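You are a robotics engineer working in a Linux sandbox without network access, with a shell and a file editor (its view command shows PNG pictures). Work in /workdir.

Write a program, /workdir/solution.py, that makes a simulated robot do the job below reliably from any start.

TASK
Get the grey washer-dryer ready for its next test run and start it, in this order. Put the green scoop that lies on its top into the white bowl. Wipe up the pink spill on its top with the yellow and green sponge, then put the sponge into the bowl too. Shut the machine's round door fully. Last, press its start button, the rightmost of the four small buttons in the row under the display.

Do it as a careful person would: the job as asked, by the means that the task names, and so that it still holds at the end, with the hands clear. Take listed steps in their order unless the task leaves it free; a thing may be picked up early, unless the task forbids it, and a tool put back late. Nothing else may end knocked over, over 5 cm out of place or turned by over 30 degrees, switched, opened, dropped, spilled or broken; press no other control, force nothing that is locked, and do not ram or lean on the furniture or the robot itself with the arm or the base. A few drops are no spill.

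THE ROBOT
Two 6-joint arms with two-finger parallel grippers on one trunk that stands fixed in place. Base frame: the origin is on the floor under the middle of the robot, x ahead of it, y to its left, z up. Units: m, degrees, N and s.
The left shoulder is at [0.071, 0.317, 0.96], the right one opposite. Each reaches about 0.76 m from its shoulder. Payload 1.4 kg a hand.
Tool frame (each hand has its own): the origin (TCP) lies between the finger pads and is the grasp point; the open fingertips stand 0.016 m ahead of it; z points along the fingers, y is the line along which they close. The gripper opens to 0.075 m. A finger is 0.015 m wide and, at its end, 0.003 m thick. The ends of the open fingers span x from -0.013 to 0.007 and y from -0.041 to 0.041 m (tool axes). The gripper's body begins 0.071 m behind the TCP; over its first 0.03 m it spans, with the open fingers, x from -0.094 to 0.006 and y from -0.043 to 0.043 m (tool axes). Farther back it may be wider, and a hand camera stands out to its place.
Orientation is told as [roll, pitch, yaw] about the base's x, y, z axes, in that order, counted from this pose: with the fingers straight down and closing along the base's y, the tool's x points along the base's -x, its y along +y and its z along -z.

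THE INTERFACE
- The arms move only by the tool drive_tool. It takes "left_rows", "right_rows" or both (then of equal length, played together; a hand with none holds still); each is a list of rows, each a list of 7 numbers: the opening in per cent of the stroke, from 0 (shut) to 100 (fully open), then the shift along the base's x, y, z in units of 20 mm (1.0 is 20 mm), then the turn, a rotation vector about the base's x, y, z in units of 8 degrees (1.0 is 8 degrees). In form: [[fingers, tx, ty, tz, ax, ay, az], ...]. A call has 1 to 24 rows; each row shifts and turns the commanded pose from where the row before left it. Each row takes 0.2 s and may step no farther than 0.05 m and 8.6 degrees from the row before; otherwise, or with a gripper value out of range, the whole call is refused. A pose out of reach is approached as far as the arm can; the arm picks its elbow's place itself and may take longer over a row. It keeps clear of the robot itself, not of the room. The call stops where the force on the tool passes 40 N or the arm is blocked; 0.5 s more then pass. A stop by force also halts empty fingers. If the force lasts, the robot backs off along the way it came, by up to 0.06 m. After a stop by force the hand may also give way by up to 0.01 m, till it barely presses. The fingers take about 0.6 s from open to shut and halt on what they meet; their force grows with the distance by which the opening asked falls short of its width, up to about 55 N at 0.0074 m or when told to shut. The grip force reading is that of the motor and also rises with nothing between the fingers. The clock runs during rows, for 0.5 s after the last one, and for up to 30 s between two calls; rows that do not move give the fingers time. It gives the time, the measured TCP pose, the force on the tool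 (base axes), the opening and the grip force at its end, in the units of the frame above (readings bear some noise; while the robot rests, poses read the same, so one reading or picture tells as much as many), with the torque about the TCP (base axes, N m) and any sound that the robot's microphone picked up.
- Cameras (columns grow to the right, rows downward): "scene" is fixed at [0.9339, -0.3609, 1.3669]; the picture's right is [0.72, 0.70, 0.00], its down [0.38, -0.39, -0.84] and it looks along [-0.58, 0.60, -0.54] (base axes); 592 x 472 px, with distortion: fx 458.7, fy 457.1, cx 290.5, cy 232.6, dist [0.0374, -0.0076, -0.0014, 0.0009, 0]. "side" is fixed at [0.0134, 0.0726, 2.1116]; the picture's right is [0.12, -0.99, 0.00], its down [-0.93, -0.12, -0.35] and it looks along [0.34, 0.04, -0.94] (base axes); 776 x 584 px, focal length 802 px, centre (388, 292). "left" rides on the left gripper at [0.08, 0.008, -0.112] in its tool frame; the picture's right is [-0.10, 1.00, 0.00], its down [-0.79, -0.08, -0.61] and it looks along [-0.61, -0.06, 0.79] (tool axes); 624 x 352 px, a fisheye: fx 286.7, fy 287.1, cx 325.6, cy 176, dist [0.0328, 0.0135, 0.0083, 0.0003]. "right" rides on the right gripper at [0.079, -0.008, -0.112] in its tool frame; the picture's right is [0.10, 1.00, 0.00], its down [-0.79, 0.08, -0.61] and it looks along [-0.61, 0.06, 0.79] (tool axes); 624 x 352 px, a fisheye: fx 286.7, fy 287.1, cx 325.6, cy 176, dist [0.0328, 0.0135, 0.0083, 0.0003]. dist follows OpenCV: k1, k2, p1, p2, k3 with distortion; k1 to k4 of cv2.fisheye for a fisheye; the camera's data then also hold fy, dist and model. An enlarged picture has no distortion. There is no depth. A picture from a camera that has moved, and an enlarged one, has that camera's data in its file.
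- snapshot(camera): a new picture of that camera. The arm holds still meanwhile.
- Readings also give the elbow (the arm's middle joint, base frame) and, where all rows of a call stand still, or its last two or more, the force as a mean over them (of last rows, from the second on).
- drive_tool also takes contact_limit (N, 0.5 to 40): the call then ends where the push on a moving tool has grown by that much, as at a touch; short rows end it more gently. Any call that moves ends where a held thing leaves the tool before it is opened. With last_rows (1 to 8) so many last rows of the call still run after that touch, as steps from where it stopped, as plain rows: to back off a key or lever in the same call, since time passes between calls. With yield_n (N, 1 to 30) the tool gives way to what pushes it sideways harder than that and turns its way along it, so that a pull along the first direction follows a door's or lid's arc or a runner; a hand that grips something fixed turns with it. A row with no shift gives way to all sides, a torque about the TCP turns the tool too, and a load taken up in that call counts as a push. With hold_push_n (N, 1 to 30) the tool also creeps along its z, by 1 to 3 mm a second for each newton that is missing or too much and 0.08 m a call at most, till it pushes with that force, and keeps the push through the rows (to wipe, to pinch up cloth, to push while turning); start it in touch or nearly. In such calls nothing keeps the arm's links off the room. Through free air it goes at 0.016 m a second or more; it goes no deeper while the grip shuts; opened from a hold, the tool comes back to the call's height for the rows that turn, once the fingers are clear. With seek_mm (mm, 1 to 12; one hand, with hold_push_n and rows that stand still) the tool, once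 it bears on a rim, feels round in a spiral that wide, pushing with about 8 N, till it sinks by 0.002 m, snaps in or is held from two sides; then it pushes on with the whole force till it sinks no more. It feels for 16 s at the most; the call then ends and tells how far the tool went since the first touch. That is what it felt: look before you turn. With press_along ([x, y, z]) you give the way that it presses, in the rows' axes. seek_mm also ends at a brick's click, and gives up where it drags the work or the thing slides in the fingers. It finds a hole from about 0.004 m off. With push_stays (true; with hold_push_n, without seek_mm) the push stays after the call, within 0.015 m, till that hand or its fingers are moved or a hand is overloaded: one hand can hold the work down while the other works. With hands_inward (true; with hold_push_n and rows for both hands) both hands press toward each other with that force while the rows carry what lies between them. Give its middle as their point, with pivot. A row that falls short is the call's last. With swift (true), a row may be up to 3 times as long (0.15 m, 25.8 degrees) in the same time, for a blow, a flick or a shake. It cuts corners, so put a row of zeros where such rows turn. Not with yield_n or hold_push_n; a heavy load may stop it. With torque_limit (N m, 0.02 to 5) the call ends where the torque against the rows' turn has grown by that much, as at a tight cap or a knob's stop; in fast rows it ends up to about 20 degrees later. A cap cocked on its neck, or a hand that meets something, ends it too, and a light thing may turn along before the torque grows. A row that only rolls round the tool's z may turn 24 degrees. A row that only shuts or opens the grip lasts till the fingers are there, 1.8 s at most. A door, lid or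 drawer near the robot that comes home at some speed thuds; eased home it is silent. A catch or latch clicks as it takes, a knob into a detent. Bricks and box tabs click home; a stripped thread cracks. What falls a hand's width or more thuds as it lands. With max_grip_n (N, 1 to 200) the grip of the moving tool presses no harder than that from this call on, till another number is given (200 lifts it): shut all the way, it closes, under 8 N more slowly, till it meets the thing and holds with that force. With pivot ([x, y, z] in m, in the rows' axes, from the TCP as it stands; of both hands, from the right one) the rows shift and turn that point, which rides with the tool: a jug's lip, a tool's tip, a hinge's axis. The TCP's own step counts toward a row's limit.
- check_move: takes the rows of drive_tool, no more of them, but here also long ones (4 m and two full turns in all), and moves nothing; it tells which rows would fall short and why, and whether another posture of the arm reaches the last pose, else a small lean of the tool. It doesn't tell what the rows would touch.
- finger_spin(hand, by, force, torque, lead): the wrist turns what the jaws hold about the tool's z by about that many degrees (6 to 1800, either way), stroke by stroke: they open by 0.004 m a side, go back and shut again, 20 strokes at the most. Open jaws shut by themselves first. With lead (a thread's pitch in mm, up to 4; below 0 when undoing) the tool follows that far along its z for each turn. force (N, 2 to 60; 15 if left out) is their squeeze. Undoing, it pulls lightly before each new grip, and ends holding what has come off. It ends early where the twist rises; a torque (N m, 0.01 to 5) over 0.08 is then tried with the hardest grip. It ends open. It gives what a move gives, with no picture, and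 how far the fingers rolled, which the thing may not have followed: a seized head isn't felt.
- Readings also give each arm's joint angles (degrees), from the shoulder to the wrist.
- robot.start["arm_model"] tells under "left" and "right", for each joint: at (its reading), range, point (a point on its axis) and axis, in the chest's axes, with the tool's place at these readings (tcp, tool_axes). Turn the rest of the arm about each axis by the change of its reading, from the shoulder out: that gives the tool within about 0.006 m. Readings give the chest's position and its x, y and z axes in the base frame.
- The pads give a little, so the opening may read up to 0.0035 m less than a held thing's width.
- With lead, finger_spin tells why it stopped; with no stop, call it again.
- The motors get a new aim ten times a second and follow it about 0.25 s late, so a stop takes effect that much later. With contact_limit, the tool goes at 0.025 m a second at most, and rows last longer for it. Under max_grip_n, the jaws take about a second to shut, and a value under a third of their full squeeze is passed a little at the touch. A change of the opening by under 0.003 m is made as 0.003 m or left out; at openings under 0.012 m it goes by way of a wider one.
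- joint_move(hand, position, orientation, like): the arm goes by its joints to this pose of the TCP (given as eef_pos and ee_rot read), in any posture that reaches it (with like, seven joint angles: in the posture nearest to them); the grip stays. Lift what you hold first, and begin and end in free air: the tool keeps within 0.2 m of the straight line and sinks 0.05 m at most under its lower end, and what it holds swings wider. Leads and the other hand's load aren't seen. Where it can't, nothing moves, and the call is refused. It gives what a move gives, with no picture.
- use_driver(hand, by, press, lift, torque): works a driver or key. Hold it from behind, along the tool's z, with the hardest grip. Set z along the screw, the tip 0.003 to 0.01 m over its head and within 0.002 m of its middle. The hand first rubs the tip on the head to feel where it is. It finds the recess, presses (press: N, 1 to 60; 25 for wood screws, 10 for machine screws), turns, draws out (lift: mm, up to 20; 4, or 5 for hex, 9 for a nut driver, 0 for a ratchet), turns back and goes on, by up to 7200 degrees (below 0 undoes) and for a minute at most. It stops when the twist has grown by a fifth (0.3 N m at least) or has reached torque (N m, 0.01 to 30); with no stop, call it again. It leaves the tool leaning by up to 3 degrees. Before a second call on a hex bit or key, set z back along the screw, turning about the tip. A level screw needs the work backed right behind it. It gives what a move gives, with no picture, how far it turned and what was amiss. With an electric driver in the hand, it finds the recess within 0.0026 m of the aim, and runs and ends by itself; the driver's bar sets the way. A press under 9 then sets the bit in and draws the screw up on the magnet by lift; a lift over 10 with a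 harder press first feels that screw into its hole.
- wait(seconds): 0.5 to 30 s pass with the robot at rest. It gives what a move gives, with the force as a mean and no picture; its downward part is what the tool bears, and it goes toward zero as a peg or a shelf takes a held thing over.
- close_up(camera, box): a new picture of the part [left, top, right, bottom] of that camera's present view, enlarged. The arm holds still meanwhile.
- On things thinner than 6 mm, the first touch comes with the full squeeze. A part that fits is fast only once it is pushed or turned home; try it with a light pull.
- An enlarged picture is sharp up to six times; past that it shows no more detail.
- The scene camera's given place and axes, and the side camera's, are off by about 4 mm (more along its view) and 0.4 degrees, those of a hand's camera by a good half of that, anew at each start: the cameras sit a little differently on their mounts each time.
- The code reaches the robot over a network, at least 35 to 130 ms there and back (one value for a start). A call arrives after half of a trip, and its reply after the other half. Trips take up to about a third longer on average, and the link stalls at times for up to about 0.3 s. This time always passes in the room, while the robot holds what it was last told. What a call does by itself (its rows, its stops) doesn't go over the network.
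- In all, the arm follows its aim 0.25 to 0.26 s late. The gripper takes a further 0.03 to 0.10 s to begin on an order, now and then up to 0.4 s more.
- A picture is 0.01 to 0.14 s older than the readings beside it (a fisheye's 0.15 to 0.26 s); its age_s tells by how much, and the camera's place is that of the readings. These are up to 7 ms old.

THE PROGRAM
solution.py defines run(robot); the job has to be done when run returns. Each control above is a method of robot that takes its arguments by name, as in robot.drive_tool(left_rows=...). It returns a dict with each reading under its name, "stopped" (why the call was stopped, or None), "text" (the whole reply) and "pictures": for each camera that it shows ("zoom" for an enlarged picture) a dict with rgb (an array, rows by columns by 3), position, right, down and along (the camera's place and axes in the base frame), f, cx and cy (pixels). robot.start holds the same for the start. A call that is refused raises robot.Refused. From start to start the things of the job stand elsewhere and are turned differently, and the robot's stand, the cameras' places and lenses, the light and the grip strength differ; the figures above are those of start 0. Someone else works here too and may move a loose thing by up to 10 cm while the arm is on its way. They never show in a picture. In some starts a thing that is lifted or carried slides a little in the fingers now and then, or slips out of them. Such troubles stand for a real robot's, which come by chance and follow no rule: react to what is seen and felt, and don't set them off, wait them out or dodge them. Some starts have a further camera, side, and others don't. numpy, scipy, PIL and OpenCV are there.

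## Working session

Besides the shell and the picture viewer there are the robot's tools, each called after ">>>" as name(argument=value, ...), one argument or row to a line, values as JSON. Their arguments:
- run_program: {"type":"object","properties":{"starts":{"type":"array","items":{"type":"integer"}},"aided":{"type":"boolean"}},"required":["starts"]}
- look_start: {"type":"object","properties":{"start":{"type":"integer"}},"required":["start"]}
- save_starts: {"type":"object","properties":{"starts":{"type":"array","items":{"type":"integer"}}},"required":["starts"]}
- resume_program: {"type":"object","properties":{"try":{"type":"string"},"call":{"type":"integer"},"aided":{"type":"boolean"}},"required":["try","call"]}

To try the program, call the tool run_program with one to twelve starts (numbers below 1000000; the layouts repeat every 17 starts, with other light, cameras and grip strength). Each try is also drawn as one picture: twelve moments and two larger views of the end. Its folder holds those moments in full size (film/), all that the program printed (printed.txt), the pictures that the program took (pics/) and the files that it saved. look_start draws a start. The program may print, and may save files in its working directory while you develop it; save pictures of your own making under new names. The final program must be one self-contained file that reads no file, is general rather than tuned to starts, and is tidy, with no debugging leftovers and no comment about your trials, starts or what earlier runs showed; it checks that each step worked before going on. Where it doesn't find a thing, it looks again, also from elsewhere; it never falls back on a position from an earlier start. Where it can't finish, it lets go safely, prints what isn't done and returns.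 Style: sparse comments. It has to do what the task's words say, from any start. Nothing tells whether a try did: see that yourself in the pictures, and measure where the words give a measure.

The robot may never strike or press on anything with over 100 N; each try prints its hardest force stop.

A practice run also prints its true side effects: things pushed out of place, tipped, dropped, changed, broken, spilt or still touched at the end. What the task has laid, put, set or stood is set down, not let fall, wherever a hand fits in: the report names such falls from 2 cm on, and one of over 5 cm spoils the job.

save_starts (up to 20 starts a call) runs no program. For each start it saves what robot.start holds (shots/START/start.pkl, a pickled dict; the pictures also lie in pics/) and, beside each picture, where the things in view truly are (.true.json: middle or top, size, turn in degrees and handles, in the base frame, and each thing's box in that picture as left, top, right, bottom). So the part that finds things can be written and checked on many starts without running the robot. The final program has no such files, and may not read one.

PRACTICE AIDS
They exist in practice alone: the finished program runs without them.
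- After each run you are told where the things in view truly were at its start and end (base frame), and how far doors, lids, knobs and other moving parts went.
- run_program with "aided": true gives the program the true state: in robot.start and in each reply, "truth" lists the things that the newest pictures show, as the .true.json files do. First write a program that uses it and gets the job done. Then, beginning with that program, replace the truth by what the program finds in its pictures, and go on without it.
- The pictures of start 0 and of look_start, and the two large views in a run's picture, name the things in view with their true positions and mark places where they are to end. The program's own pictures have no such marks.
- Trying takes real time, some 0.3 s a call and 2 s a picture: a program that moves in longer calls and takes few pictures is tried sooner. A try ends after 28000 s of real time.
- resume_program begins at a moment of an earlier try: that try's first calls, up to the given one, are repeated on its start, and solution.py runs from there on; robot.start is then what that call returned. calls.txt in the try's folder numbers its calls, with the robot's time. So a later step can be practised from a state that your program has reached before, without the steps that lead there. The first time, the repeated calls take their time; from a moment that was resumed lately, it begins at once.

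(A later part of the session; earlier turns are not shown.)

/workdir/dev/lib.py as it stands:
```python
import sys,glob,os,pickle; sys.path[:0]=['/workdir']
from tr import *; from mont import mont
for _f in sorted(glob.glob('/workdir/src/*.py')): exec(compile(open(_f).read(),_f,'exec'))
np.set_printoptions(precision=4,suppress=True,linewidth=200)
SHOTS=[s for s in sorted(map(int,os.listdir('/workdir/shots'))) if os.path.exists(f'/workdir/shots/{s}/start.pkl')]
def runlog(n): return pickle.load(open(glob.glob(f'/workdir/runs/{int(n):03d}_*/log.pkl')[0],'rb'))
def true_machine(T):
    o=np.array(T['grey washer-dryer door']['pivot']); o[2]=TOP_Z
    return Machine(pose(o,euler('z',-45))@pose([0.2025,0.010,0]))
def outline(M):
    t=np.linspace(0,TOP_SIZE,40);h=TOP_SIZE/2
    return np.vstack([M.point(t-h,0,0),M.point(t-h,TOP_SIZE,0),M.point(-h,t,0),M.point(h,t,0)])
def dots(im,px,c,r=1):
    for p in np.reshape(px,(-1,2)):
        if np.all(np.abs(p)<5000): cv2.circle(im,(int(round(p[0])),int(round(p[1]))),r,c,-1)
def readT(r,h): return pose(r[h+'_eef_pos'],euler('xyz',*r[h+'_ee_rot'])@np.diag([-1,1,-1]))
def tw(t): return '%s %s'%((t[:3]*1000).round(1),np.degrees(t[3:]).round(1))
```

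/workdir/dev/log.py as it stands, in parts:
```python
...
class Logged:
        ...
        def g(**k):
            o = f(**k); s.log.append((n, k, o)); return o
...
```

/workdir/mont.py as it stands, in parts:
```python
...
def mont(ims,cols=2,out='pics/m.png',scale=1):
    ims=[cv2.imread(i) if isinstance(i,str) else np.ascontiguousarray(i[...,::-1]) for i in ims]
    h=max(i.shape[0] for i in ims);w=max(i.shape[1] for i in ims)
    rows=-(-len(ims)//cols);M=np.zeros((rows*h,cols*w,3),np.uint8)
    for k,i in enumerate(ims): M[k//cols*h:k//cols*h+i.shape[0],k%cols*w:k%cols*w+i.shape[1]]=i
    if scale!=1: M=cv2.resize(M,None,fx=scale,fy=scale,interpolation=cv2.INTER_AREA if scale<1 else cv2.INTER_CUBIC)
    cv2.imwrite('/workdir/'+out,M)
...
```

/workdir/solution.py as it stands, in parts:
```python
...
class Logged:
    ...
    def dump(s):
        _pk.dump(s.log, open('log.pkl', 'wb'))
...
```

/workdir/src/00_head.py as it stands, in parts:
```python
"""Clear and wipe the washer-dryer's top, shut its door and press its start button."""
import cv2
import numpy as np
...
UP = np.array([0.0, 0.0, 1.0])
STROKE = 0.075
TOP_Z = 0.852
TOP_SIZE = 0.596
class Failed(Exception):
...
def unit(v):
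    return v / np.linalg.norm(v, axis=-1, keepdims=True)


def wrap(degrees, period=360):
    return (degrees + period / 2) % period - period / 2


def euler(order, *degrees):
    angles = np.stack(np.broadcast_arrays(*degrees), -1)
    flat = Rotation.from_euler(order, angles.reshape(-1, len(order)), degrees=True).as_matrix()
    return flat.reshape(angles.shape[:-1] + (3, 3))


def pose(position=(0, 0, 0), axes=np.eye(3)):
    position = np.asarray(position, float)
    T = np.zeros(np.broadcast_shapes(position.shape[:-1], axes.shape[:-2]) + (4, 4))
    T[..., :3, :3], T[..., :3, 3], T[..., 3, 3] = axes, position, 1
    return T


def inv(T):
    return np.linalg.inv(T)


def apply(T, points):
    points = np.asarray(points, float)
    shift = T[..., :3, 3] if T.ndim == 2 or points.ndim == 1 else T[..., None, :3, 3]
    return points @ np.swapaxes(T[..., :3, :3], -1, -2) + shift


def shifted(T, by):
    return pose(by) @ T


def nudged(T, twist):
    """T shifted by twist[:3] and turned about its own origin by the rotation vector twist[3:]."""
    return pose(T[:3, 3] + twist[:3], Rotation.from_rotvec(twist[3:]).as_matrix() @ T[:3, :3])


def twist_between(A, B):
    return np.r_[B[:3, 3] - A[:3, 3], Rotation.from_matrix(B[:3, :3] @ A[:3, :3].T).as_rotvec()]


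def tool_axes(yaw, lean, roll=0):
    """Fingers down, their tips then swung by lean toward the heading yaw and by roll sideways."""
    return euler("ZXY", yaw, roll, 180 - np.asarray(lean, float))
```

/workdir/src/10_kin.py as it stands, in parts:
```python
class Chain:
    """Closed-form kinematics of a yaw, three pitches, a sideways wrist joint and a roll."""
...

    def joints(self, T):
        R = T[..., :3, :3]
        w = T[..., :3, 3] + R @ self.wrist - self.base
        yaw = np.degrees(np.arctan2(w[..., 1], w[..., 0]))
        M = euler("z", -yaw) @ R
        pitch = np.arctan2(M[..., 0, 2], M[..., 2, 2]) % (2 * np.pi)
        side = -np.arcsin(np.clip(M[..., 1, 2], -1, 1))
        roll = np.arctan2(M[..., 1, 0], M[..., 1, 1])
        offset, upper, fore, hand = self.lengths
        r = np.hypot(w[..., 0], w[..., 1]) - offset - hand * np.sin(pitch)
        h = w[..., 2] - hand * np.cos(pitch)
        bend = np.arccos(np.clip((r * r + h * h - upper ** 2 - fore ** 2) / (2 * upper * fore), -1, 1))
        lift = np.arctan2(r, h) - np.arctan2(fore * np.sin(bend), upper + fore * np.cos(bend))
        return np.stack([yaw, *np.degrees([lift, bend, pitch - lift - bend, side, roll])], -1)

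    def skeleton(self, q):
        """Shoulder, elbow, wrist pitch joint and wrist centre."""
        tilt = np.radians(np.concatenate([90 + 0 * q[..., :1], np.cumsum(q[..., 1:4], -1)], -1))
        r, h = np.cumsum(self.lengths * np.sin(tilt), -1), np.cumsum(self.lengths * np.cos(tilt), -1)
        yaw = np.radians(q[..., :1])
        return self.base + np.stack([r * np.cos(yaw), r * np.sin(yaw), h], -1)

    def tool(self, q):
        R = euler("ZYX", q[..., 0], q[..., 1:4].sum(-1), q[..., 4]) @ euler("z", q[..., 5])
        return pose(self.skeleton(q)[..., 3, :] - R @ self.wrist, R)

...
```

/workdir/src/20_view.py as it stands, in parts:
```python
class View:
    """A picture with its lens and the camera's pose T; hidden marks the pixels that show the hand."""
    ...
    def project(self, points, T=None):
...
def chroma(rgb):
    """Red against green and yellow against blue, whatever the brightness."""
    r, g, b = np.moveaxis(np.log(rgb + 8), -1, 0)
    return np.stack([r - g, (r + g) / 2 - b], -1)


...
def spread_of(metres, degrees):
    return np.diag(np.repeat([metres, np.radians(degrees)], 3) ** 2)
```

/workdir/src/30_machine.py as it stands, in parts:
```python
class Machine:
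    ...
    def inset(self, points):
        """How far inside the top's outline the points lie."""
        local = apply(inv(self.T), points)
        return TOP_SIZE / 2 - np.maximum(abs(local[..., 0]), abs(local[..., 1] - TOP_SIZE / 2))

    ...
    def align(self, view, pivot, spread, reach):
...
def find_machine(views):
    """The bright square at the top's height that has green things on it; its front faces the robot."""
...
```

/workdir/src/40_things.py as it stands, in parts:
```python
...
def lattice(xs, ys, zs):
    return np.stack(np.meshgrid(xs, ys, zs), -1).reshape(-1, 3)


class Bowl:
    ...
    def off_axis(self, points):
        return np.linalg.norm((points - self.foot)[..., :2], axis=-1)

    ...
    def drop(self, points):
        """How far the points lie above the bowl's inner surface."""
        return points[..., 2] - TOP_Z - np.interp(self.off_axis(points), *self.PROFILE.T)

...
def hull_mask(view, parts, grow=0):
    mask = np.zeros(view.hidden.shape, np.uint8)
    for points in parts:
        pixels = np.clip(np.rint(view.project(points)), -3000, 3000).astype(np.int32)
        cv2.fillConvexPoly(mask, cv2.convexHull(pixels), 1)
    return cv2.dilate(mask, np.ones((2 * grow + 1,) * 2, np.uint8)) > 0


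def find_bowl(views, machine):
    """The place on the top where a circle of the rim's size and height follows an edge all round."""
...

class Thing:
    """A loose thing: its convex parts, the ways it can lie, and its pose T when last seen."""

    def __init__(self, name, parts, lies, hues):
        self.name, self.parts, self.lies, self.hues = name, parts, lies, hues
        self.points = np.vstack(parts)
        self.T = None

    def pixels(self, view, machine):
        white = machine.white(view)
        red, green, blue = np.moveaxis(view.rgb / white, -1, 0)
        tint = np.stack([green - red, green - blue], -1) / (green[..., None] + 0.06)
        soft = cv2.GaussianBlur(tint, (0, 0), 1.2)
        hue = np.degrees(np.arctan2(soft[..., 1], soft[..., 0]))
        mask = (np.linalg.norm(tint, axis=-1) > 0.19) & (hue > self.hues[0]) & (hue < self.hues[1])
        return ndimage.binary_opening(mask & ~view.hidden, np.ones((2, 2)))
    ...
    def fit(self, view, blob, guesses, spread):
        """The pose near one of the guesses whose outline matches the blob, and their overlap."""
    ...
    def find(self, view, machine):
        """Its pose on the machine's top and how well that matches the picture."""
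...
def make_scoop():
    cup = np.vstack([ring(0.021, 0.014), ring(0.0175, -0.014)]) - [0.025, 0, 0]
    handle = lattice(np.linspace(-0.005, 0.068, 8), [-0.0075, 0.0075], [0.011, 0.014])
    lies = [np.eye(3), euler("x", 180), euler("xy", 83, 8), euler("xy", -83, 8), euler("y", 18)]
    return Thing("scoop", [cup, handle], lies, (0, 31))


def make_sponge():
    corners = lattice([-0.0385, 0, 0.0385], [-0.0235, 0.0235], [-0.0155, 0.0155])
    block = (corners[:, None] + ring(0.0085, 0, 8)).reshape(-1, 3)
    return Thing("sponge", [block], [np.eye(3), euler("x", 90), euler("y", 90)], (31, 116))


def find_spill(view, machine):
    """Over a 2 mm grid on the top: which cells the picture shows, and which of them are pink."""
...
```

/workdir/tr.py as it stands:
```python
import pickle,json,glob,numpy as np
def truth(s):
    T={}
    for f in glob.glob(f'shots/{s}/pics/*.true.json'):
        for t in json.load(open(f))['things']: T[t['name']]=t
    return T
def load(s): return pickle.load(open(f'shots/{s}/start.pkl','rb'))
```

```bash
cd /workdir; sed -i 's/pose(\[0.2025,0.010,0\])/pose([0.202,0.0125,0])/' dev/lib.py; cat > src/50_arm.py <<'E'


def polyline(corners, step):
    corners = np.asarray(corners, float)
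    pieces = [np.linspace(a, b, int(np.linalg.norm(b - a) / step) + 1, endpoint=False)
              for a, b in zip(corners, corners[1:])]
    return np.vstack(pieces + [corners[-1:]])


def both_fingers(points, width):
    return [(np.asarray(points) + [0, width / 2, 0]) * [1, sign, 1] for sign in (1, -1)]


def hand_parts(width):
    """The fingers and the gripper's body as convex point sets in the tool frame."""
    tip = lattice([-0.007, 0.007], [0, 0.003], [0.017])
    waist = lattice([-0.032, 0.007], [0, 0.008], [-0.011])
    root = lattice([-0.075, 0.007], [0, 0.024], [-0.048, -0.065])
    body = lattice([-0.1, 0.007], [-0.043 - width / 4, 0.043 + width / 4], [-0.06, -0.085])
    return both_fingers(np.vstack([tip, waist]), width) + both_fingers(np.vstack([waist, root]), width) + [body]


def hand_balls(width):
    """The whole hand with its camera as rows of x, y, z and radius."""
    inner = polyline([[0.007, 0, -0.03], [0.007, 0, 0.016], [-0.008, 0, 0.016], [-0.05, 0, -0.03]], 0.008)
    outer = polyline([[0.007, 0.023, -0.05], [0.007, 0.008, -0.011], [0.007, 0.003, 0.016], [-0.008, 0.003, 0.016],
                      [-0.055, 0.016, -0.035], [-0.098, 0.023, -0.052]], 0.01)
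    half = max(0.043, width / 2 + 0.023) - 0.005
    rails = [polyline([[0.002, y, z], [-0.095, y, z], [-0.095, -y, z], [0.002, -y, z], [0.002, y, z]], 0.012)
             for y, z in ((half, -0.063), (0.038, -0.078), (0.038, -0.094))]
    groups = [(np.vstack(both_fingers(np.vstack([inner, outer]), width)), 0.0), (np.vstack(rails), 0.006),
              (polyline([[-0.044, 0, -0.1], [-0.044, 0, -0.19]], 0.02), 0.031),
              (polyline([[-0.01, 0, -0.122], [0.075, 0, -0.122]], 0.008), 0.007),
              (lattice([0.087], [-0.008, 0.008], [-0.122]), 0.017)]
    return np.vstack([np.c_[points, np.full(len(points), radius)] for points, radius in groups])


def camera_mount(view, width):
    """The camera's pose in the tool frame, corrected by where it sees the fingers' outline."""
    edges = [([0.006, 0.0032, 0.014], [0.006, 0.0072, -0.008], [0, 1, 0], 8),
             ([0.006, 0.0092, -0.014], [0.006, 0.0212, -0.044], [0, 1, 0], 12),
             ([-0.010, 0, 0.012], [-0.048, 0, -0.028], [0, -1, 0], 12),
             ([0.005, 0.0010, 0.0165], [0.005, 0.0020, 0.0165], [0, 0, 1], 6)]
    points = np.vstack([np.linspace(a, b, n) for a, b, _, n in edges])
    along = np.vstack([[unit(np.subtract(b, a))] * n for a, b, _, n in edges])
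    outward = np.vstack([[out] * n for _, _, out, n in edges])

    def dark_inside(inner, outer):
        step = np.maximum(np.log((outer + 8) / (inner + 8)).max(-1), 0)
        return step / (step + 0.25)

    mirrored = [np.vstack(both_fingers(*pair)) for pair in ((points, width), (along, 0), (outward, 0))]
    return nudged(view.T, align(view, *mirrored, dark_inside, view.T, spread_of(0.0025, 0.25), 16)[0])


class Arm:
    """One arm. Poses are where the hand truly is; aim and reading are in the motors' own terms."""

    ROW = np.repeat([0.02, np.radians(8)], 3)

    def __init__(self, robot, side):
        start = robot.start
        self.robot, self.side = robot, side
        self.chain = Chain(start["arm_model"][side], pose(start["chest position"], np.array(start["chest axes"]).T))
        self.note(start)
        self.aim, self.opening = self.reading, self.width
        self.held, self.in_hand = None, None
        view = View(start["pictures"][side])
        view.T = inv(self.reading) @ view.T
        self.mount = camera_mount(view, self.width)
        # The reading's error: an offset in each joint, and a twist in the base frame.
        self.error = np.zeros(12)
        self.spread = np.diag(np.r_[0.7, 0.7, 0.7, 2, 2, 2, [0.007] * 3, [0.015] * 3] ** 2)

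    def note(self, reply):
        axes = euler("xyz", *reply[self.side + "_ee_rot"]) @ np.diag([-1.0, 1, -1])
        self.reading = pose(reply[self.side + "_eef_pos"], axes)
        self.width = reply[self.side + "_width"]
        self.force = np.array(reply[self.side + "_contact_force"])

    def error_basis(self, T):
        moved = self.chain.tool(self.chain.joints(T) + np.vstack([np.zeros(6), np.eye(6)]))
        return np.c_[np.transpose([twist_between(moved[0], M) for M in moved[1:]]), np.eye(6)]

    def offset(self, T):
        return self.error_basis(T) @ self.error

    @property
    def T(self):
        return nudged(self.reading, self.offset(self.reading))

    def nominal(self, T):
        offset = self.offset(T.reshape(-1, 4, 4)[0])
        return pose(T[..., :3, 3] - offset[:3], Rotation.from_rotvec(-offset[3:]).as_matrix() @ T[..., :3, :3])

    def slack(self, T):
        return self.chain.slack(self.nominal(T))

    def own_pixels(self, view):
        parts = hand_parts(self.width) + ([apply(self.in_hand, p) for p in self.held.parts] if self.held else [])
        return hull_mask(view, [apply(view.T @ inv(self.mount), part) for part in parts], 3)

    def body_parts(self):
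        joints = self.chain.skeleton(self.chain.joints(self.reading))
        cube = lattice(*[[-0.04, 0.04]] * 3)
        links = [np.vstack([a + cube, b + cube]) for a, b in zip(joints, joints[1:])]
        return links + [apply(self.T, part) for part in hand_parts(self.width)]

    def locate(self, view, match):
        """Place a hand picture by match, which aligns it with known edges, and learn the error from it."""
        view.T = self.T @ self.mount
        view.hidden = self.own_pixels(view) | (view.rgb.max(-1) < 6)
        self.spread[6:, 6:] += spread_of(0.0012, 0.25)
        H = self.error_basis(self.reading)
        expected = H @ self.spread @ H.T
        reach = int(np.clip(1000 * np.sqrt(expected.diagonal().max()), 14, 45))
        twist, information, count = match(view, self.T, expected, reach)
        if count >= 25:
            gain = self.spread @ H.T @ inv(expected)
            self.error = self.error + gain @ twist
            self.spread = self.spread - gain @ (expected - inv(inv(expected) + information)) @ gain.T
            view.T = self.T @ self.mount
        return view

    def look(self, match):
        return self.locate(View(self.robot.snapshot(camera=self.side)["pictures"][self.side]), match)

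    def drive(self, aims, rest=2, **options):
        """Command a list of closely spaced poses; returns the last reply."""
        aims = [self.aim, *aims]
        steps = [twist_between(a, b) / self.ROW for a, b in zip(aims, aims[1:])] + [np.zeros(6)] * rest
        rows = [[float(np.clip(100 * self.opening / STROKE, 0, 100)), *map(float, step)] for step in steps]
        for first in range(0, len(rows), 24):
            reply = self.robot.drive_tool(**{self.side + "_rows": rows[first:first + 24]}, **options)
            self.note(reply)
            if reply["stopped"]:
                break
        self.aim = self.reading if reply["stopped"] else aims[-1]
        return reply

    def between(self, start, goal, pace):
        """Poses on the joints' straight way from start to goal, about pace apart."""
        a, b = self.chain.joints(start), self.chain.joints(goal)
        count = int(max(np.linalg.norm((goal - start)[:3, 3]), 0.006 * np.linalg.norm(b - a)) / pace) + 1
        return list(self.chain.tool(np.linspace(a, b, count + 1)[1:]))

    def move(self, poses, pace=0.025, **options):
        aims = [self.aim]
        for T in poses:
            if self.slack(T) < -1:
                raise Failed(f"the {self.side} arm cannot reach far enough")
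            aims += self.between(aims[-1], self.nominal(T), pace)
        return self.drive(aims[1:], **options)

    def settle(self, T, within=0.002):
        """Work off the lag that friction and weight leave between the command and the hand."""
        for _ in range(4):
            lag = twist_between(self.T, T)
            if np.linalg.norm(lag[:3]) < within:
                break
            self.drive([nudged(self.aim, 0.85 * lag / max(1, np.linalg.norm(lag / self.ROW) * 1.5))], rest=1)

    def grip(self, opening, **options):
        self.opening = opening
        return self.drive([], rest=6, **options)
E
cat > dev/a7.py <<'E'
from lib import *
for h in('left','right'):
  E=[];ims=[]
  for s in SHOTS:
    r=load(s); v=View(r['pictures'][h]); v.T=inv(readT(r,h))@v.T; m=camera_mount(v,r[h+'_width'])
    E.append(apply(m@inv(v.T),[0,0,0.016])-[0,0,0.016]); v.T=m
    ys=np.arange(-0.07,0.07,0.0002); zs=np.arange(0.025,-0.03,-0.0002)
    ims.append(v.at(v.project(np.stack(np.broadcast_arrays(0.005,ys,zs[:,None]),-1))))
  print(h,np.mean(E,0)*1000,np.std(E,0)*1000,np.abs(E).max(0)*1000)
  globals()[h]=np.clip(np.mean(ims,0)*1.8,0,255).astype(np.uint8)
mont([left,right],2,scale=0.8)
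for n,k,r in runlog(4):
    x=[a for a in r if not a.startswith(('left_','right_','chest','time','text','stopped','pictures','taken')) and 'allow' not in a and 'times' not in a]
    if x and n=='drive_tool': print({a:r[a] for a in x}); break
E
python3 dev/a7.py
```

```text
left [-0.0565  0.7741  1.4833] [1.8474 1.543  1.9073] [4.7253 4.2012 5.5894]
right [ 0.0303 -0.265   1.5465] [1.7025 1.5525 1.9344] [4.8111 3.5869 5.2446]
{'left hand out of reach, approached as far as the arm can': 'row 6 (row 6: joint 4 at its end (1 is at the shoulder); short by 0.008 m and 1.0 degrees)'}
```

View /workdir/pics/m.png

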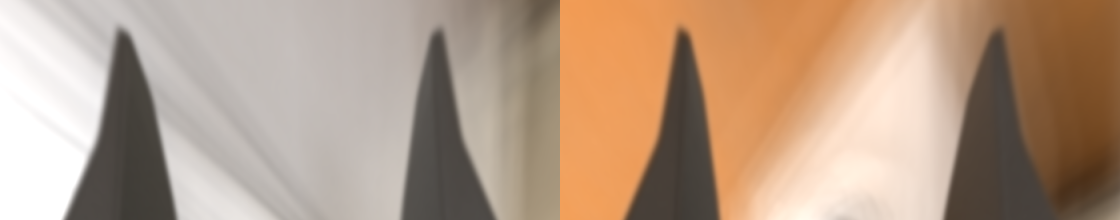

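```bash
cd /workdir; python3 - <<'E'
s=open('src/50_arm.py').read()
s=s.replace('''[([0.006, 0.0032, 0.014], [0.006, 0.0072, -0.008], [0, 1, 0], 8),
             ([0.006, 0.0092, -0.014], [0.006, 0.0212, -0.044], [0, 1, 0], 12),
             ([-0.010, 0, 0.012], [-0.048, 0, -0.028], [0, -1, 0], 12),''','''[([0.006, 0.0032, 0.0125], [0.006, 0.0072, -0.0095], [0, 1, 0], 8),
             ([0.006, 0.0092, -0.0155], [0.006, 0.0212, -0.0455], [0, 1, 0], 12),
             ([-0.010, 0, 0.0105], [-0.048, 0, -0.0295], [0, -1, 0], 12),''')
s=s.replace('''            if reply["stopped"]:
                break
        self.aim = self.reading if reply["stopped"] else aims[-1]
        return reply
''','''            if reply["stopped"] or "out of reach" in reply["text"]:
                self.aim = self.reading
                return reply
        self.aim = aims[-1]
        return reply
''')
open('src/50_arm.py','w').write(s)
s=open('src/40_things.py').read()
s=s.replace('''    """A loose thing: its convex parts, the ways it can lie, and its pose T when last seen."""

    def __init__(self, name, parts, lies, hues):
        self.name, self.parts, self.lies, self.hues = name, parts, lies, hues
        self.points = np.vstack(parts)
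        self.T = None
''','''    """A loose thing: its convex parts, the ways it can lie and be gripped, and its pose T when last seen."""

    def __init__(self, name, parts, lies, hues, grips, squeeze):
        self.name, self.parts, self.lies, self.hues = name, parts, lies, hues
        self.grips, self.squeeze = grips, squeeze
        self.points = np.vstack(parts)
        self.T = None

    def distance(self, points):
        local, gaps = apply(inv(self.T), points), []
        for part in self.parts:
            out = np.maximum(part.min(0) - local, local - part.max(0))
            gaps.append(np.linalg.norm(np.maximum(out, 0), axis=-1) + np.minimum(out.max(-1), 0))
        return np.min(gaps, 0)
''')
s=s.replace('''    return Thing("scoop", [cup, handle], lies, (0, 31))''','''    grips = [Grip([0.02, 0, 0.0125], [0, 1, 0], 0.015, 25, 0), Grip([0.02, 0, 0.0125], [0, 0, 1], 0.003, 25, 1),
             Grip([-0.025, 0, 0.004], [0, 1, 0], 0.041, 25, 6), Grip([-0.025, 0, 0], [0, 0, 1], 0.028, 15, 3)]
    return Thing("scoop", [cup, handle], lies, (0, 31), grips, 25)''')
s=s.replace('''    return Thing("sponge", [block], [np.eye(3), euler("x", 90), euler("y", 90)], (31, 116))''','''    grips = [Grip([0, 0, 0], [0, 1, 0], 0.064, 1, 0), Grip([0, 0, 0], [0, 0, 1], 0.031, 8, 0)]
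    return Thing("sponge", [block], [np.eye(3), euler("x", 90), euler("y", 90)], (31, 116), grips, 20)''')
s=s.replace('''class Thing:''','''# Where a thing is gripped, along which of its axes, how far off that axis (degrees) and at what cost.
Grip = namedtuple("Grip", "point axis width leeway cost")


class Thing:''')
open('src/40_things.py','w').write(s)
s=open('src/00_head.py').read()
s=s.replace('import cv2','from collections import namedtuple\n\nimport cv2')
open('src/00_head.py','w').write(s)
E
cat > src/60_plan.py <<'E'


def short_of(value, wanted):
    return np.maximum(wanted - value, 0)


def refine(cost, T, metres, degrees, rounds=6):
    """A cheaper pose near T by random search; returns it with its cost."""
    random, scale = np.random.default_rng(1), np.r_[np.broadcast_to(metres, 3), [np.radians(degrees)] * 3]
    for _ in range(rounds):
        twists = random.normal(size=(120, 6)) * scale * np.linspace(0, 1.3, 120)[:, None]
        options = pose(T[:3, 3] + twists[:, :3], Rotation.from_rotvec(twists[:, 3:]).as_matrix() @ T[:3, :3])
        costs = cost(options)
        T, scale = options[costs.argmin()], scale * 0.8
        if costs.min() < 1e-6:
            break
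    return T, costs.min()


def apart(options, T, metres, degrees):
    turn = ((options[..., :3, :3] - T[:3, :3]) ** 2).sum((-1, -2)) / 2
    return ((options[..., :3, 3] - T[:3, 3]) ** 2).sum(-1) / metres ** 2 + turn / np.radians(degrees) ** 2


class Planner:
    """Poses and ways for one arm over the machine's top, clear of the bowl and the loose things."""

    CRUISE = TOP_Z + Bowl.HEIGHT + 0.018

    def __init__(self, arm, bowl, things, width=None):
        self.arm, self.bowl = arm, bowl
        self.things = [thing for thing in things if thing.T is not None and thing is not arm.held]
        self.hand = hand_balls(arm.width if width is None else width)
        self.load = apply(arm.in_hand, arm.held.points) if arm.held else np.zeros((0, 3))
        self.balls = np.vstack([self.hand, np.pad(self.load, ((0, 0), (0, 1)))])

    def room(self, options, balls=None, top=True):
        balls = self.balls if balls is None else balls
        points = apply(options, balls[:, :3])
        gaps = [solid.distance(points) for solid in [self.bowl, *self.things]] + [points[..., 2] - TOP_Z] * top
        return (np.min(gaps, 0) - balls[:, 3]).min(-1)

    def lowest(self, options):
        return (apply(options, self.balls[:, :3])[..., 2] - self.balls[:, 3]).min(-1)

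    def strain(self, options):
        slack = self.arm.slack(options)
        return (short_of(slack, 12) / 5) ** 2 + 20 * short_of(slack, 5) + 4000 * self.arm.overreach(options)

    def ascent(self, T, height=None):
        """Poses that raise the hand from T by height, or else until all of it is over the bowl's rim."""
        way, room = [T], min(self.room(T), 0.012)
        while len(way) <= height / 0.012 if height else self.lowest(way[-1]) < self.CRUISE:
            if len(way) > 25:
                raise Failed("the hand has no way up")
            wish, room = shifted(way[-1], 0.012 * UP), min(room + 0.002, 0.016)
            room = min(room, max(self.room(wish), 0.003)) if height else room

            def cost(options):
                return (apart(options, wish, 0.005, 5) + (short_of(options[:, 2, 3], wish[2, 3]) / 0.002) ** 2
                        + self.strain(options) + (short_of(self.room(options), room) / 0.002) ** 2)

            way.append(refine(cost, wish, 0.004, 3, 5)[0])
        return way

    def crossing(self, start, goal, depth=3):
        """Poses that lead from start to goal, bent upward where the straight way would be too low."""
        arm = self.arm
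        way = np.array([start] + [nudged(T, arm.offset(T)) for T in arm.between(*map(arm.nominal, (start, goal)), 0.015)])
        floor = min(self.CRUISE, self.lowest(start), self.lowest(goal))
        if depth == 0 or self.lowest(way).min() > floor - 0.004:
            return [goal]
        middle = way[len(way) // 2]

        def cost(options):
            low = short_of(self.lowest(options), floor + 0.01)
            return apart(options, middle, 0.03, 15) + self.strain(options) + (low / 0.002) ** 2

        via = refine(cost, middle, 0.02, 6)[0]
        return self.crossing(start, via, depth - 1) + self.crossing(via, goal, depth - 1)

    def route(self, goal):
        up, down = self.ascent(self.arm.T), self.ascent(goal)
        return up[1:] + self.crossing(up[-1], down[-1]) + down[-2::-1]

    def viewpoint(self, view, points, distance, avoid=()):
        """A high pose from which the hand's camera has a free view of the points, unlike the poses to avoid."""
        free = ndimage.distance_transform_edt(np.pad(~self.arm.own_pixels(view)[1:-1, 25:-25], ((1, 1), (25, 25))))
        middle, random, count = points.mean(0), np.random.default_rng(2), 2500
        now = self.arm.chain.joints(self.arm.reading)

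        def cost(options):
            cameras = options @ self.arm.mount
            pixels, eye = view.project(points, cameras), cameras[:, :3, 3]
            span = np.linalg.norm(eye - middle, axis=1)
            sight = middle + np.linspace(0.15, 1, 30)[:, None] * (eye - middle)[:, None]
            joints = self.arm.chain.joints(options)
            return (((short_of(view.at(pixels, free), 30) / 8) ** 2).mean(1) + ((span - distance) / 0.08) ** 2
                    + (((pixels.mean(1) - view.centre) / 200) ** 2).sum(1) + (2.5 - 2.5 * (eye - middle)[:, 2] / span) ** 2
                    + (short_of(self.bowl.distance(sight).min(1), 0.025) / 0.008) ** 2
                    + (short_of(self.lowest(options), self.CRUISE + 0.004) / 0.002) ** 2 + self.strain(options)
                    + (((joints - now) / 90) ** 2).sum(1) + (joints[:, 4] / 40) ** 2
                    + sum(6 * np.exp(-apart(options, T, 0.08, 40)) for T in avoid))

        heading = np.degrees(np.arctan2(*(middle - self.arm.chain.base)[1::-1]))
        axes = tool_axes(heading + random.uniform(-100, 100, count), random.uniform(-20, 50, count), random.normal(0, 12, count))
        options = pose(middle + random.uniform([-0.25, -0.2, 0.1], [0.15, 0.2, 0.26], (count, 3)), axes)
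        options = options[np.argsort(self.strain(options), kind="stable")[:600]]
        return refine(cost, options[cost(options).argmin()], 0.03, 10, 8)[0]

    def grasp(self, thing, lean):
        """The best reachable grasp of the thing, near the given lean, and the grip that it uses."""
        found = []
        for grip in thing.grips:
            axis, point = thing.T[:3, :3] @ grip.axis, apply(thing.T, grip.point)
            if abs(axis[2]) > 0.5:
                continue
            square = np.degrees(np.arctan2(-axis[0], axis[1]))
            flip, off, leans, roll = (a.ravel() for a in np.meshgrid(
                [0, 180], grip.leeway * np.linspace(-2, 2, 13), np.arange(-9, 55, 3), np.arange(-20, 21, 5)))
            options = pose(point, tool_axes(square + flip + off, leans, roll)) @ pose([0.004, 0, -0.002])
            tips = apply(options, self.hand[self.hand[:, 2] > 0.01, :3])[..., 2].min(1)
            raised = short_of(tips, TOP_Z + 0.009)
            options[:, 2, 3] += raised
            cost = (grip.cost + (off / grip.leeway) ** 2 + ((leans - lean) / 20) ** 2 + (roll / 10) ** 2
                    + (raised / 0.006) ** 2 + self.strain(options) + (self.arm.chain.joints(options)[:, 5] / 150) ** 2)
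            few = np.argsort(cost)[:250]
            room = self.room(options[few], self.hand[self.hand[:, 3] > 0])
            cost = cost[few] + (short_of(room, 0.018) / 0.004) ** 2 + (short_of(self.room(options[few]), 0.004) / 0.002) ** 2
            found.append((cost.min(), options[few[cost.argmin()]], grip))
        cost, T, grip = min(found, key=lambda entry: entry[0], default=(np.inf, None, None))
        if cost > 60:
            raise Failed(f"there is no way to grasp the {thing.name}")
        return T, grip

    def placing(self, floor):
        """The pose that rests the held thing lowest in the bowl, whose contents come up to floor."""
        bowl, arm = self.bowl, self.arm

        def gap(options):
            load = apply(options, self.load)
            return np.minimum(bowl.drop(load), load[..., 2] - floor).min(1)

        def rested(options):
            return shifted(options, -gap(options)[:, None] * UP)

        def cost(options):
            load, lack = apply(options, self.load), gap(options)
            return ((load[..., 2].mean(1) - floor) / 0.004 + (bowl.off_axis(load).max(1) / 0.03) ** 2 + self.strain(options)
                    + (short_of(lack, 0) / 0.001) ** 2 + (short_of(self.room(options, self.hand), 0.012) / 0.003) ** 2
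                    + (arm.chain.joints(options)[:, 5] / 100) ** 2)

        grid = lattice(np.arange(-180, 180, 15), np.arange(-10, 55, 6), np.arange(-20, 21, 10))
        options = pose(bowl.foot, tool_axes(*grid.T)) @ pose(-(self.load.min(0) + self.load.max(0)) / 2)
        options = rested(options)
        options = options[np.argsort(self.strain(options), kind="stable")[:500]]
        T, price = min((refine(cost, options[i], 0.008, 5, 10) for i in np.argsort(cost(options))[:3]), key=lambda fit: fit[1])
        if price > 80:
            raise Failed("the hand cannot reach into the bowl")
        return T
E
python3 - <<'E'
s=open('/workdir/src/10_kin.py').read()
s=s.replace('''    def joints(self, T):
        R = T[..., :3, :3]
''','''    def _in_plane(self, T):
        """The arm plane's yaw, the tool's axes and pitch in it, and the wrist's place from the shoulder."""
        R = T[..., :3, :3]
''').replace('''        side = -np.arcsin''','''        r = np.hypot(w[..., 0], w[..., 1]) - self.lengths[0] - self.lengths[3] * np.sin(pitch)
        return yaw, M, pitch, r, w[..., 2] - self.lengths[3] * np.cos(pitch)

    def overreach(self, T):
        return np.maximum(np.hypot(*self._in_plane(T)[3:]) - self.lengths[1:3].sum(), 0)

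    def joints(self, T):
        yaw, M, pitch, r, h = self._in_plane(T)
        side = -np.arcsin''').replace('''        offset, upper, fore, hand = self.lengths
        r = np.hypot(w[..., 0], w[..., 1]) - offset - hand * np.sin(pitch)
        h = w[..., 2] - hand * np.cos(pitch)
''','''        upper, fore = self.lengths[1:3]
''')
open('/workdir/src/10_kin.py','w').write(s)
E
sed -i 's/self.arm.overreach(options)/self.arm.chain.overreach(options)/' src/60_plan.py
cat >> dev/lib.py <<'E'
def ylr(T):
    y,r,l=Rotation.from_matrix(T[:3,:3]).as_euler('ZXY',degrees=True); return '%s y%.0f l%.0f r%.0f'%(T[:3,3].round(3),y,wrap(180-l),r)
class Fake:
    def __init__(s,st): s.start=st
E
cat > dev/a8.py <<'E'
from lib import *
import time
for s in(0,1,2,3):
    r=load(s); TT=truth(s); arm=Arm(Fake(r),'left'); M=true_machine(TT); v=arm.locate(View(r['pictures']['left']),M.align)
    sc,sp=make_scoop(),make_sponge(); b=Bowl(TT['weighing bowl']['centre'])
    sc.T=pose(TT['powder scoop']['centre'],euler('z',-45))@pose([-0.011,0,0]); sp.T=pose(TT['sponge']['centre'],euler('z',-45))
    for th,w,fl in((sc,0.06,TOP_Z),(sp,0.075,TOP_Z+0.035)):
        t0=time.time(); arm.held=None; arm.width=w; P=Planner(arm,b,[sc,sp])
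        V=P.viewpoint(v,apply(th.T,th.points[::6]),0.22); G,g=P.grasp(th,24); up=P.ascent(G,0.05)
        print(s,th.name,'view',ylr(V),'grasp',ylr(G),g.width,'slack %.0f room %.3f'%(arm.slack(G),P.room(G)),'hover',ylr(up[-1]))
        arm.held=th; arm.width=g.width; y=np.degrees(np.arctan2(-G[0,1],G[1,1])); c=apply(th.T,g.point)
        arm.in_hand=inv(G)@pose(c,euler('z',wrap(y+45,180)))@pose(-c)@th.T
        P=Planner(arm,b,[sc,sp],min(g.width+0.015,0.075)); T=P.placing(fl); A=P.ascent(T); o=T@arm.in_hand
        print('    place',ylr(T),'slack %.0f room %.3f'%(arm.slack(T),P.room(T,P.hand)),(o[:3,3]-b.foot).round(3),'tilt %.0f'%np.degrees(np.arccos(o[2,2])),'top',ylr(A[-1]),len(A),P.room(np.array(A),P.hand).min().round(3),arm.slack(np.array(A)).min().round(),'%.1fs'%(time.time()-t0))
        th.T=None
E
python3 dev/a8.py
```

```text
0 scoop view [0.605 0.439 1.007] y-83 l-3 r35 grasp [0.654 0.435 0.88 ] y-28 l42 r5 0.015 slack 17 room 0.005 hover [0.653 0.435 0.928] y-27 l43 r6
    place [0.63  0.269 0.886] y22 l31 r0 slack 18 room 0.011 [-0.012 -0.005  0.023] tilt 12 top [0.629 0.27  1.007] y20 l40 r-3 11 0.011 11.0 0.9s
0 sponge view [0.365 0.449 0.992] y-6 l7 r1 grasp [0.39  0.46  0.878] y-45 l9 r0 0.064 slack 34 room 0.005 hover [0.39  0.46  0.926] y-45 l9 r0
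    place [0.619 0.266 0.925] y-2 l28 r-0 slack 12 room 0.021 [-0.    -0.     0.065] tilt 19 top [0.616 0.266 1.024] y-3 l39 r0 9 0.021 12.0 0.4s
1 scoop view [0.627 0.479 1.007] y-75 l-0 r38 grasp [0.69  0.469 0.882] y-20 l51 r10 0.015 slack 19 room 0.005 hover [0.69  0.469 0.93 ] y-19 l52 r11
    place [0.668 0.3   0.89 ] y-30 l34 r13 slack 12 room 0.011 [-0.011  0.008  0.027] tilt 17 top [0.666 0.299 1.   ] y-29 l43 r17 10 0.011 11.0 0.7s
1 sponge view [0.389 0.487 0.992] y5 l11 r1 grasp [0.426 0.495 0.878] y-45 l9 r0 0.064 slack 26 room 0.005 hover [0.426 0.495 0.926] y-45 l9 r0
    place [0.653 0.301 0.929] y1 l37 r0 slack 12 room 0.018 [-0.    -0.     0.071] tilt 28 top [0.652 0.3   1.028] y0 l47 r-0 9 0.018 11.0 0.4s
2 scoop view [0.599 0.506 1.008] y-78 l-4 r38 grasp [0.654 0.506 0.882] y-28 l48 r10 0.015 slack 17 room 0.008 hover [0.654 0.505 0.931] y-27 l49 r11
    place [0.634 0.337 0.886] y-10 l30 r0 slack 14 room 0.011 [-0.013  0.001  0.024] tilt 20 top [0.631 0.336 1.008] y-10 l41 r1 11 0.011 11.0 0.8s
2 sponge view [0.364 0.522 0.993] y2 l11 r2 grasp [0.39  0.531 0.878] y-45 l9 r0 0.064 slack 29 room 0.005 hover [0.39  0.531 0.926] y-45 l9 r0
    place [0.619 0.337 0.926] y-1 l29 r0 slack 11 room 0.020 [ 0.    -0.     0.066] tilt 20 top [0.615 0.337 1.024] y-3 l40 r1 9 0.02 11.0 0.4s
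3 scoop view [0.534 0.517 1.005] y-71 l-2 r31 grasp [0.584 0.506 0.878] y-28 l39 r0 0.015 slack 16 room 0.004 hover [0.583 0.505 0.926] y-27 l40 r2
    place [0.559 0.339 0.886] y16 l32 r-0 slack 53 room 0.011 [-0.013 -0.002  0.024] tilt 7 top [0.559 0.339 0.994] y16 l32 r-0 10 0.011 29.0 0.5s
3 sponge view [0.297 0.52  0.992] y17 l8 r2 grasp [0.319 0.531 0.878] y-45 l9 r0 0.064 slack 30 room 0.005 hover [0.319 0.531 0.926] y-45 l9 r0
    place [0.551 0.337 0.917] y-0 l15 r0 slack 11 room 0.024 [0.    0.    0.055] tilt 6 top [0.548 0.338 1.014] y-2 l27 r-0 9 0.024 11.0 0.4s
```

```bash
cd /workdir; python3 - <<'E'
s=open('src/40_things.py').read()
s=s.replace('''# Where a thing is gripped, along which of its axes, how far off that axis (degrees) and at what cost.
Grip = namedtuple("Grip", "point axis width leeway cost")''','''# The fingers close on point along axis; they may be turned by leeway (degrees) and raised by play.
Grip = namedtuple("Grip", "point axis width leeway play cost")''')
s=s.replace('0.015, 25, 0)','0.015, 25, 0, 0)').replace('0.003, 25, 1)','0.003, 25, 0.005, 1)').replace('0.041, 25, 6)','0.041, 25, 0.008, 6)').replace('0.028, 15, 3)','0.028, 15, 0.008, 3)')
s=s.replace('0.064, 1, 0)','0.064, 1, 0.012, 0)').replace('0.031, 8, 0)','0.031, 8, 0.012, 0)')
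open('src/40_things.py','w').write(s)
s=open('src/60_plan.py').read()
s=s.replace("(raised / 0.006) ** 2 + self.strain(options) + (","(short_of(grip.play, raised) / 0.006) ** 2 + self.strain(options)\n                    + (")
s+='''
    def strokes(self, resting, dirt, machine):
        """Straight lanes, as tool poses, that slide the held sponge, lying as at resting, over the dirt."""
        to_tool, middle = inv(self.arm.in_hand), (dirt.min(0) + dirt.max(0)) / 2
        now, plans = self.arm.chain.joints(self.arm.reading), []
        for turn in range(0, 360, 15):
            axes = euler("z", turn) @ resting[:3, :3]
            body = self.arm.held.points @ axes.T
            for forward in axes.T[abs(axes[2]) < 0.5]:
                forward = unit(forward * [1, 1, 0])
                sideways = np.cross(UP, forward)
                depth, breadth = (body @ forward).max(), (body @ sideways).max() - 0.016
                ahead, aside = (dirt - middle) @ forward, (dirt - middle) @ sideways
                count = int(np.ptp(aside) / (2 * breadth)) + 1
                run = np.arange(ahead.min() - depth - 0.006, ahead.max() + depth + 0.012, 0.008)
                lanes, rubbed, strain = [], np.zeros(len(dirt)), 0
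                for lane in aside.min() + (np.arange(count) + 0.5) * np.ptp(aside) / count:
                    places = middle + lane * sideways + run[:, None] * forward - body[:, 2].min() * UP
                    options = pose(places, axes) @ to_tool
                    good = ((self.room(options, top=False) > 0.013) & (machine.inset(places) > 0.02)
                            & (self.arm.slack(options) > 8) & (self.arm.slack(shifted(options, 0.04 * UP)) > 6))
                    labels, runs = ndimage.label(good)
                    good = labels == 1 + np.bincount(labels, minlength=2)[1:].argmax()
                    if runs and good.sum() > 2:
                        lanes.append(options[good])
                        rubbed += (abs(aside - lane) < breadth + 0.006) * (abs(ahead - run[good, None]) < depth - 0.006).sum(0)
                        strain = max(strain, (((self.arm.chain.joints(options[good]) - now) / 250) ** 2).sum(1).max())
                if lanes:
                    plans.append((20 * (short_of(rubbed, 5) / 5).mean() + 0.3 * count + strain, lanes))
        if not plans:
            raise Failed("the sponge cannot reach the spill")
        return min(plans, key=lambda plan: plan[0])[1]
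'''
open('src/60_plan.py','w').write(s)
E
cat > src/70_top.py <<'E'


class Scene:
    """The machine, the things on it and the fixed cameras that watch them."""

    def __init__(self, robot):
        self.robot = robot
        self.arms = {side: Arm(robot, side) for side in ("left", "right")}
        self.scoop, self.sponge, self.bowl = make_scoop(), make_sponge(), None
        names = [name for name in ("scene", "side") if name in robot.start["pictures"]]
        self.fixed = {name: View(robot.start["pictures"][name]) for name in names}
        self.machine = find_machine(list(self.fixed.values()))
        if self.machine is None:
            self.fixed = {name: View(robot.snapshot(camera=name)["pictures"][name]) for name in names}
            self.machine = find_machine(list(self.fixed.values()))
        if self.machine is None:
            raise Failed("the washer-dryer is not to be seen")
        for view in self.fixed.values():
            view.T = nudged(view.T, self.machine.align(view, view.T, spread_of(0.006, 0.5), 15)[0])

    def enlarged(self, points):
        """Fresh pictures of the points from the fixed cameras, with the arms masked."""
        views = []
        for name, whole in self.fixed.items():
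            pixels = whole.project(points)
            low, high = np.clip([pixels.min(0) - 5, pixels.max(0) + 5], 0, whole.size)
            if (high - low).min() < 20:
                continue
            view = View(self.robot.close_up(camera=name, box=[int(x) for x in (*low, *high)])["pictures"]["zoom"])
            view.T = whole.T
            view.hidden = hull_mask(view, [part for arm in self.arms.values() for part in arm.body_parts()], 2)
            views.append(view)
        return views

    def top_views(self):
        return self.enlarged(apply(self.machine.T, TOP_SIZE * lattice([-0.5, 0.5], [0, 1], [0, 0.17])))


class TopWork:
    """The left arm's part: the scoop, the spill and the sponge."""

    def __init__(self, scene):
        self.scene, self.arm, self.machine = scene, scene.arms["left"], scene.machine
        self.view = self.arm.locate(View(scene.robot.start["pictures"]["left"]), self.machine.align)
        self.views = list(scene.fixed.values())
        self.stowed = []

    def planner(self, width=None):
        scene = self.scene
        loose = [thing for thing in (scene.scoop, scene.sponge) if thing not in self.stowed]
        return Planner(self.arm, scene.bowl, loose, width)

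    def glance(self):
        self.view = self.arm.look(self.machine.align)

    def observe(self):
        """New pictures from all cameras, and the bowl's place in them."""
        self.glance()
        self.views = self.scene.top_views()
        high = self.view.T[2, 3] > TOP_Z + Bowl.HEIGHT + 0.08
        bowl = find_bowl(self.views + [self.view] * int(high), self.machine)
        self.scene.bowl = bowl or self.scene.bowl
        print('DBG bowl', bowl and bowl.foot.round(4), 'off', self.arm.offset(self.arm.reading).round(4))
        return bowl

    def beside_bowl(self, view):
        view = copy.copy(view)
        view.hidden = view.hidden | self.scene.bowl.outline(view) & (np.linalg.norm(chroma(view.rgb), axis=-1) < 0.3)
        return view

    def look_at(self, points, distance, tried):
        plan = self.planner()
        tried.append(plan.viewpoint(self.view, points, distance, tried))
        self.arm.move(plan.route(tried[-1]))
        self.observe()

    def spot(self, thing):
        """Find the thing with the hand's camera, guided by the fixed ones."""
        tried = []
        for attempt in range(5):
            match, T = max((thing.find(self.beside_bowl(view), self.machine) for view in self.views + [self.view]),
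                           key=lambda fit: fit[0])
            thing.T = T if match > 0.2 else None
            if thing.T is None:
                self.look_at(self.machine.grid(0.1).reshape(-1, 3), 0.35, tried)
            else:
                self.look_at(apply(T, thing.points[::5]), 0.22, tried)
            match, T = thing.find(self.beside_bowl(self.view), self.machine)
            print('DBG spot', thing.name, match, T is not None and T[:3].round(4).tolist())
            if match > 0.8 - 0.06 * attempt:
                thing.T = T
                return
        raise Failed(f"the {thing.name} is not to be found")

    def track(self, thing, T, spread):
        """The thing's pose near T in the hand's last picture, or None if it is not there."""
        view = self.beside_bowl(self.view)
        mask = thing.pixels(view, self.machine)
        labels = ndimage.label(ndimage.binary_dilation(mask, iterations=2))[0]
        touched = np.bincount(labels[mask & hull_mask(view, [apply(T, part) for part in thing.parts], 6)], minlength=1)
        if touched.max() < 60:
            return None
        blob = ndimage.binary_fill_holes(ndimage.binary_closing(mask & np.isin(labels, np.flatnonzero(touched >= 60))))
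        match, found = thing.fit(view, blob, [T], np.array(spread))
        print('DBG track', thing.name, round(match, 2), twist_between(T, found).round(4))
        return found if match > 0.7 else None

    def reach_for(self, thing, lean):
        """Bring the open fingers round the thing; returns the grip, or None if the thing has moved."""
        arm, plan = self.arm, self.planner()
        goal, grip = plan.grasp(thing, lean)
        way = inv(thing.T) @ np.array(plan.ascent(goal, 0.05))
        arm.move(plan.route(thing.T @ way[-1]))
        for level in (3, 1, 0):
            self.glance()
            T = self.track(thing, thing.T, [0.02, 0.02, 0.0015, 0, 0, 0.5])
            if T is None or apart(T, thing.T, 0.012, 12) > 1:
                return None
            thing.T = T
            arm.move([T @ way[level]], pace=0.008, rest=1)
            arm.settle(T @ way[level])
            print('DBG at', level, twist_between(T @ way[level], arm.T).round(4), arm.force)
        return grip if apart(arm.T, thing.T @ way[0], 0.007, 10) < 1 else None

    def check_hold(self):
        """Whether the hand still holds its thing; updates how the thing sits in the fingers."""
        arm, thing = self.arm, self.arm.held
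        arm.held = None
        self.glance()
        T = self.track(thing, arm.T @ arm.in_hand, [0.004] * 3 + [0.15] * 3)
        print('DBG hold', arm.width)
        if T is not None:
            arm.held, arm.in_hand = thing, inv(arm.T) @ T
        return T is not None

    def pick(self, thing):
        arm = self.arm
        for _ in range(6):
            if arm.opening < STROKE:
                arm.grip(STROKE)
            self.spot(thing)
            grip = self.reach_for(thing, 24)
            if grip is None:
                arm.move(self.planner().ascent(arm.T)[1:])
                self.observe()
                continue
            arm.grip(0, max_grip_n=thing.squeeze)
            axis, point, jaws = thing.T[:3, :3] @ grip.axis, apply(thing.T, grip.point), arm.T[:3, 1]
            turn = wrap(np.degrees(np.arctan2(jaws[1], jaws[0]) - np.arctan2(axis[1], axis[0])), 180)
            arm.held, arm.in_hand = thing, inv(arm.T) @ pose(point, euler("z", turn)) @ pose(-point) @ thing.T
            arm.move(self.planner().ascent(arm.T, 0.03)[1:], pace=0.012)
            if self.check_hold():
                return
        raise Failed(f"the {thing.name} would not stay in the fingers")

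    def stow(self, thing):
        arm, scene = self.arm, self.scene
        width = min(arm.width + 0.018, STROKE)
        floor = TOP_Z + 0.035 * len(self.stowed)
        self.observe()
        plan = self.planner(width)
        way = plan.ascent(plan.placing(floor))
        arm.move(plan.route(way[-1]))
        self.check_hold()
        self.observe()
        plan = self.planner(width)
        way = plan.ascent(plan.placing(floor))
        arm.move(plan.route(way[-1]) + way[::-1], pace=0.012)
        arm.settle(way[0])
        print('DBG placed', twist_between(way[0], arm.T).round(4), arm.force, (arm.T @ arm.in_hand)[:3, 3].round(4))
        self.scene.top_views()
        arm.grip(width)
        arm.held = None
        self.stowed.append(thing)
        arm.move(way[1:], pace=0.012)
        self.observe()

    def dirt(self):
        clean = dirty = False
        for view in self.views + [self.view]:
            seen, pink = find_spill(self.beside_bowl(view), self.machine)
            print('DBG spill', seen.sum(), pink.sum())
            dirty = dirty | pink
        return self.machine.grid(0.002)[dirty]

    def wipe(self):
        arm, sponge = self.arm, self.scene.sponge
        self.look_at(self.dirt()[::20], 0.22, [])
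        dirt = first = self.dirt()
        self.pick(sponge)
        for depth in (0.004, 0.008, 0.012):
            plan = self.planner()
            for lane in plan.strokes(sponge.T, dirt, self.machine):
                arm.move(plan.route(shifted(lane[0], 0.02 * UP)))
                r = arm.move([shifted(lane[0], -depth * UP)], pace=0.006)
                print('DBG down', twist_between(lane[0], arm.T).round(4), arm.force, r['stopped'])
                r = arm.move(shifted(lane, -depth * UP), pace=0.02)
                print('DBG end', twist_between(lane[-1], arm.T).round(4), arm.force, r['stopped'], arm.width)
                self.scene.top_views()
                arm.move([shifted(lane[-1], 0.02 * UP)])
            self.check_hold()
            self.look_at(first[::20], 0.22, [])
            dirt = self.dirt()
            if len(dirt) == 0:
                break
E
sed -i 's/^from collections/import copy\nfrom collections/' src/00_head.py
cat > src/90_run.py <<'E'


def run(robot):
    scene = Scene(robot)
    top = TopWork(scene)
    top.observe()
    top.pick(scene.scoop)
    top.stow(scene.scoop)
    top.wipe()
    top.stow(scene.sponge)
E
cat > dev/log.py <<'E'

import pickle as _pk, sys as _sys, io as _io, builtins as _b
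class Logged:
    def __init__(s, r):
        s.r = r; s.start = r.start; s.Refused = r.Refused; s.log = [('start', {}, r.start)]
        if NOSIDE: s.start = dict(r.start, pictures={k: v for k, v in r.start['pictures'].items() if k != 'side'})
    def __getattr__(s, n):
        f = getattr(s.r, n)
        def g(**k):
            o = f(**k); s.log.append((n, k, o))
            x = {a: o[a] for a in o if o[a] and not a.startswith(('left_', 'right_', 'chest', 'time', 'text', 'pictures', 'taken', 'truth')) and 'allow' not in a and 'times' not in a}
            if x: print('DBG !!', x)
            return o
        return g
_run = run
def run(robot):
    global print
    L = Logged(robot); f = open('dbg.txt', 'w'); np.set_printoptions(suppress=True, linewidth=200)
    def print(*a):
        _b.print(len(L.log) - 1, *a, file=f, flush=True)
        if not str(a[0]).startswith('DBG'): _b.print(*a)
    try: _run(L)
    finally: _pk.dump(L.log, open('log.pkl', 'wb'))
E
cat > mk.sh <<'E'
#!/bin/bash
cd /workdir; (cat src/*.py; echo "NOSIDE=${1:-0}"; cat $2 dev/log.py) > solution.py; python3 -m py_compile solution.py
E
chmod +x mk.sh; ./mk.sh; df -h /workdir | tail -1
```

```text
/dev/vda        252G  1.6G   80G   2% /
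```

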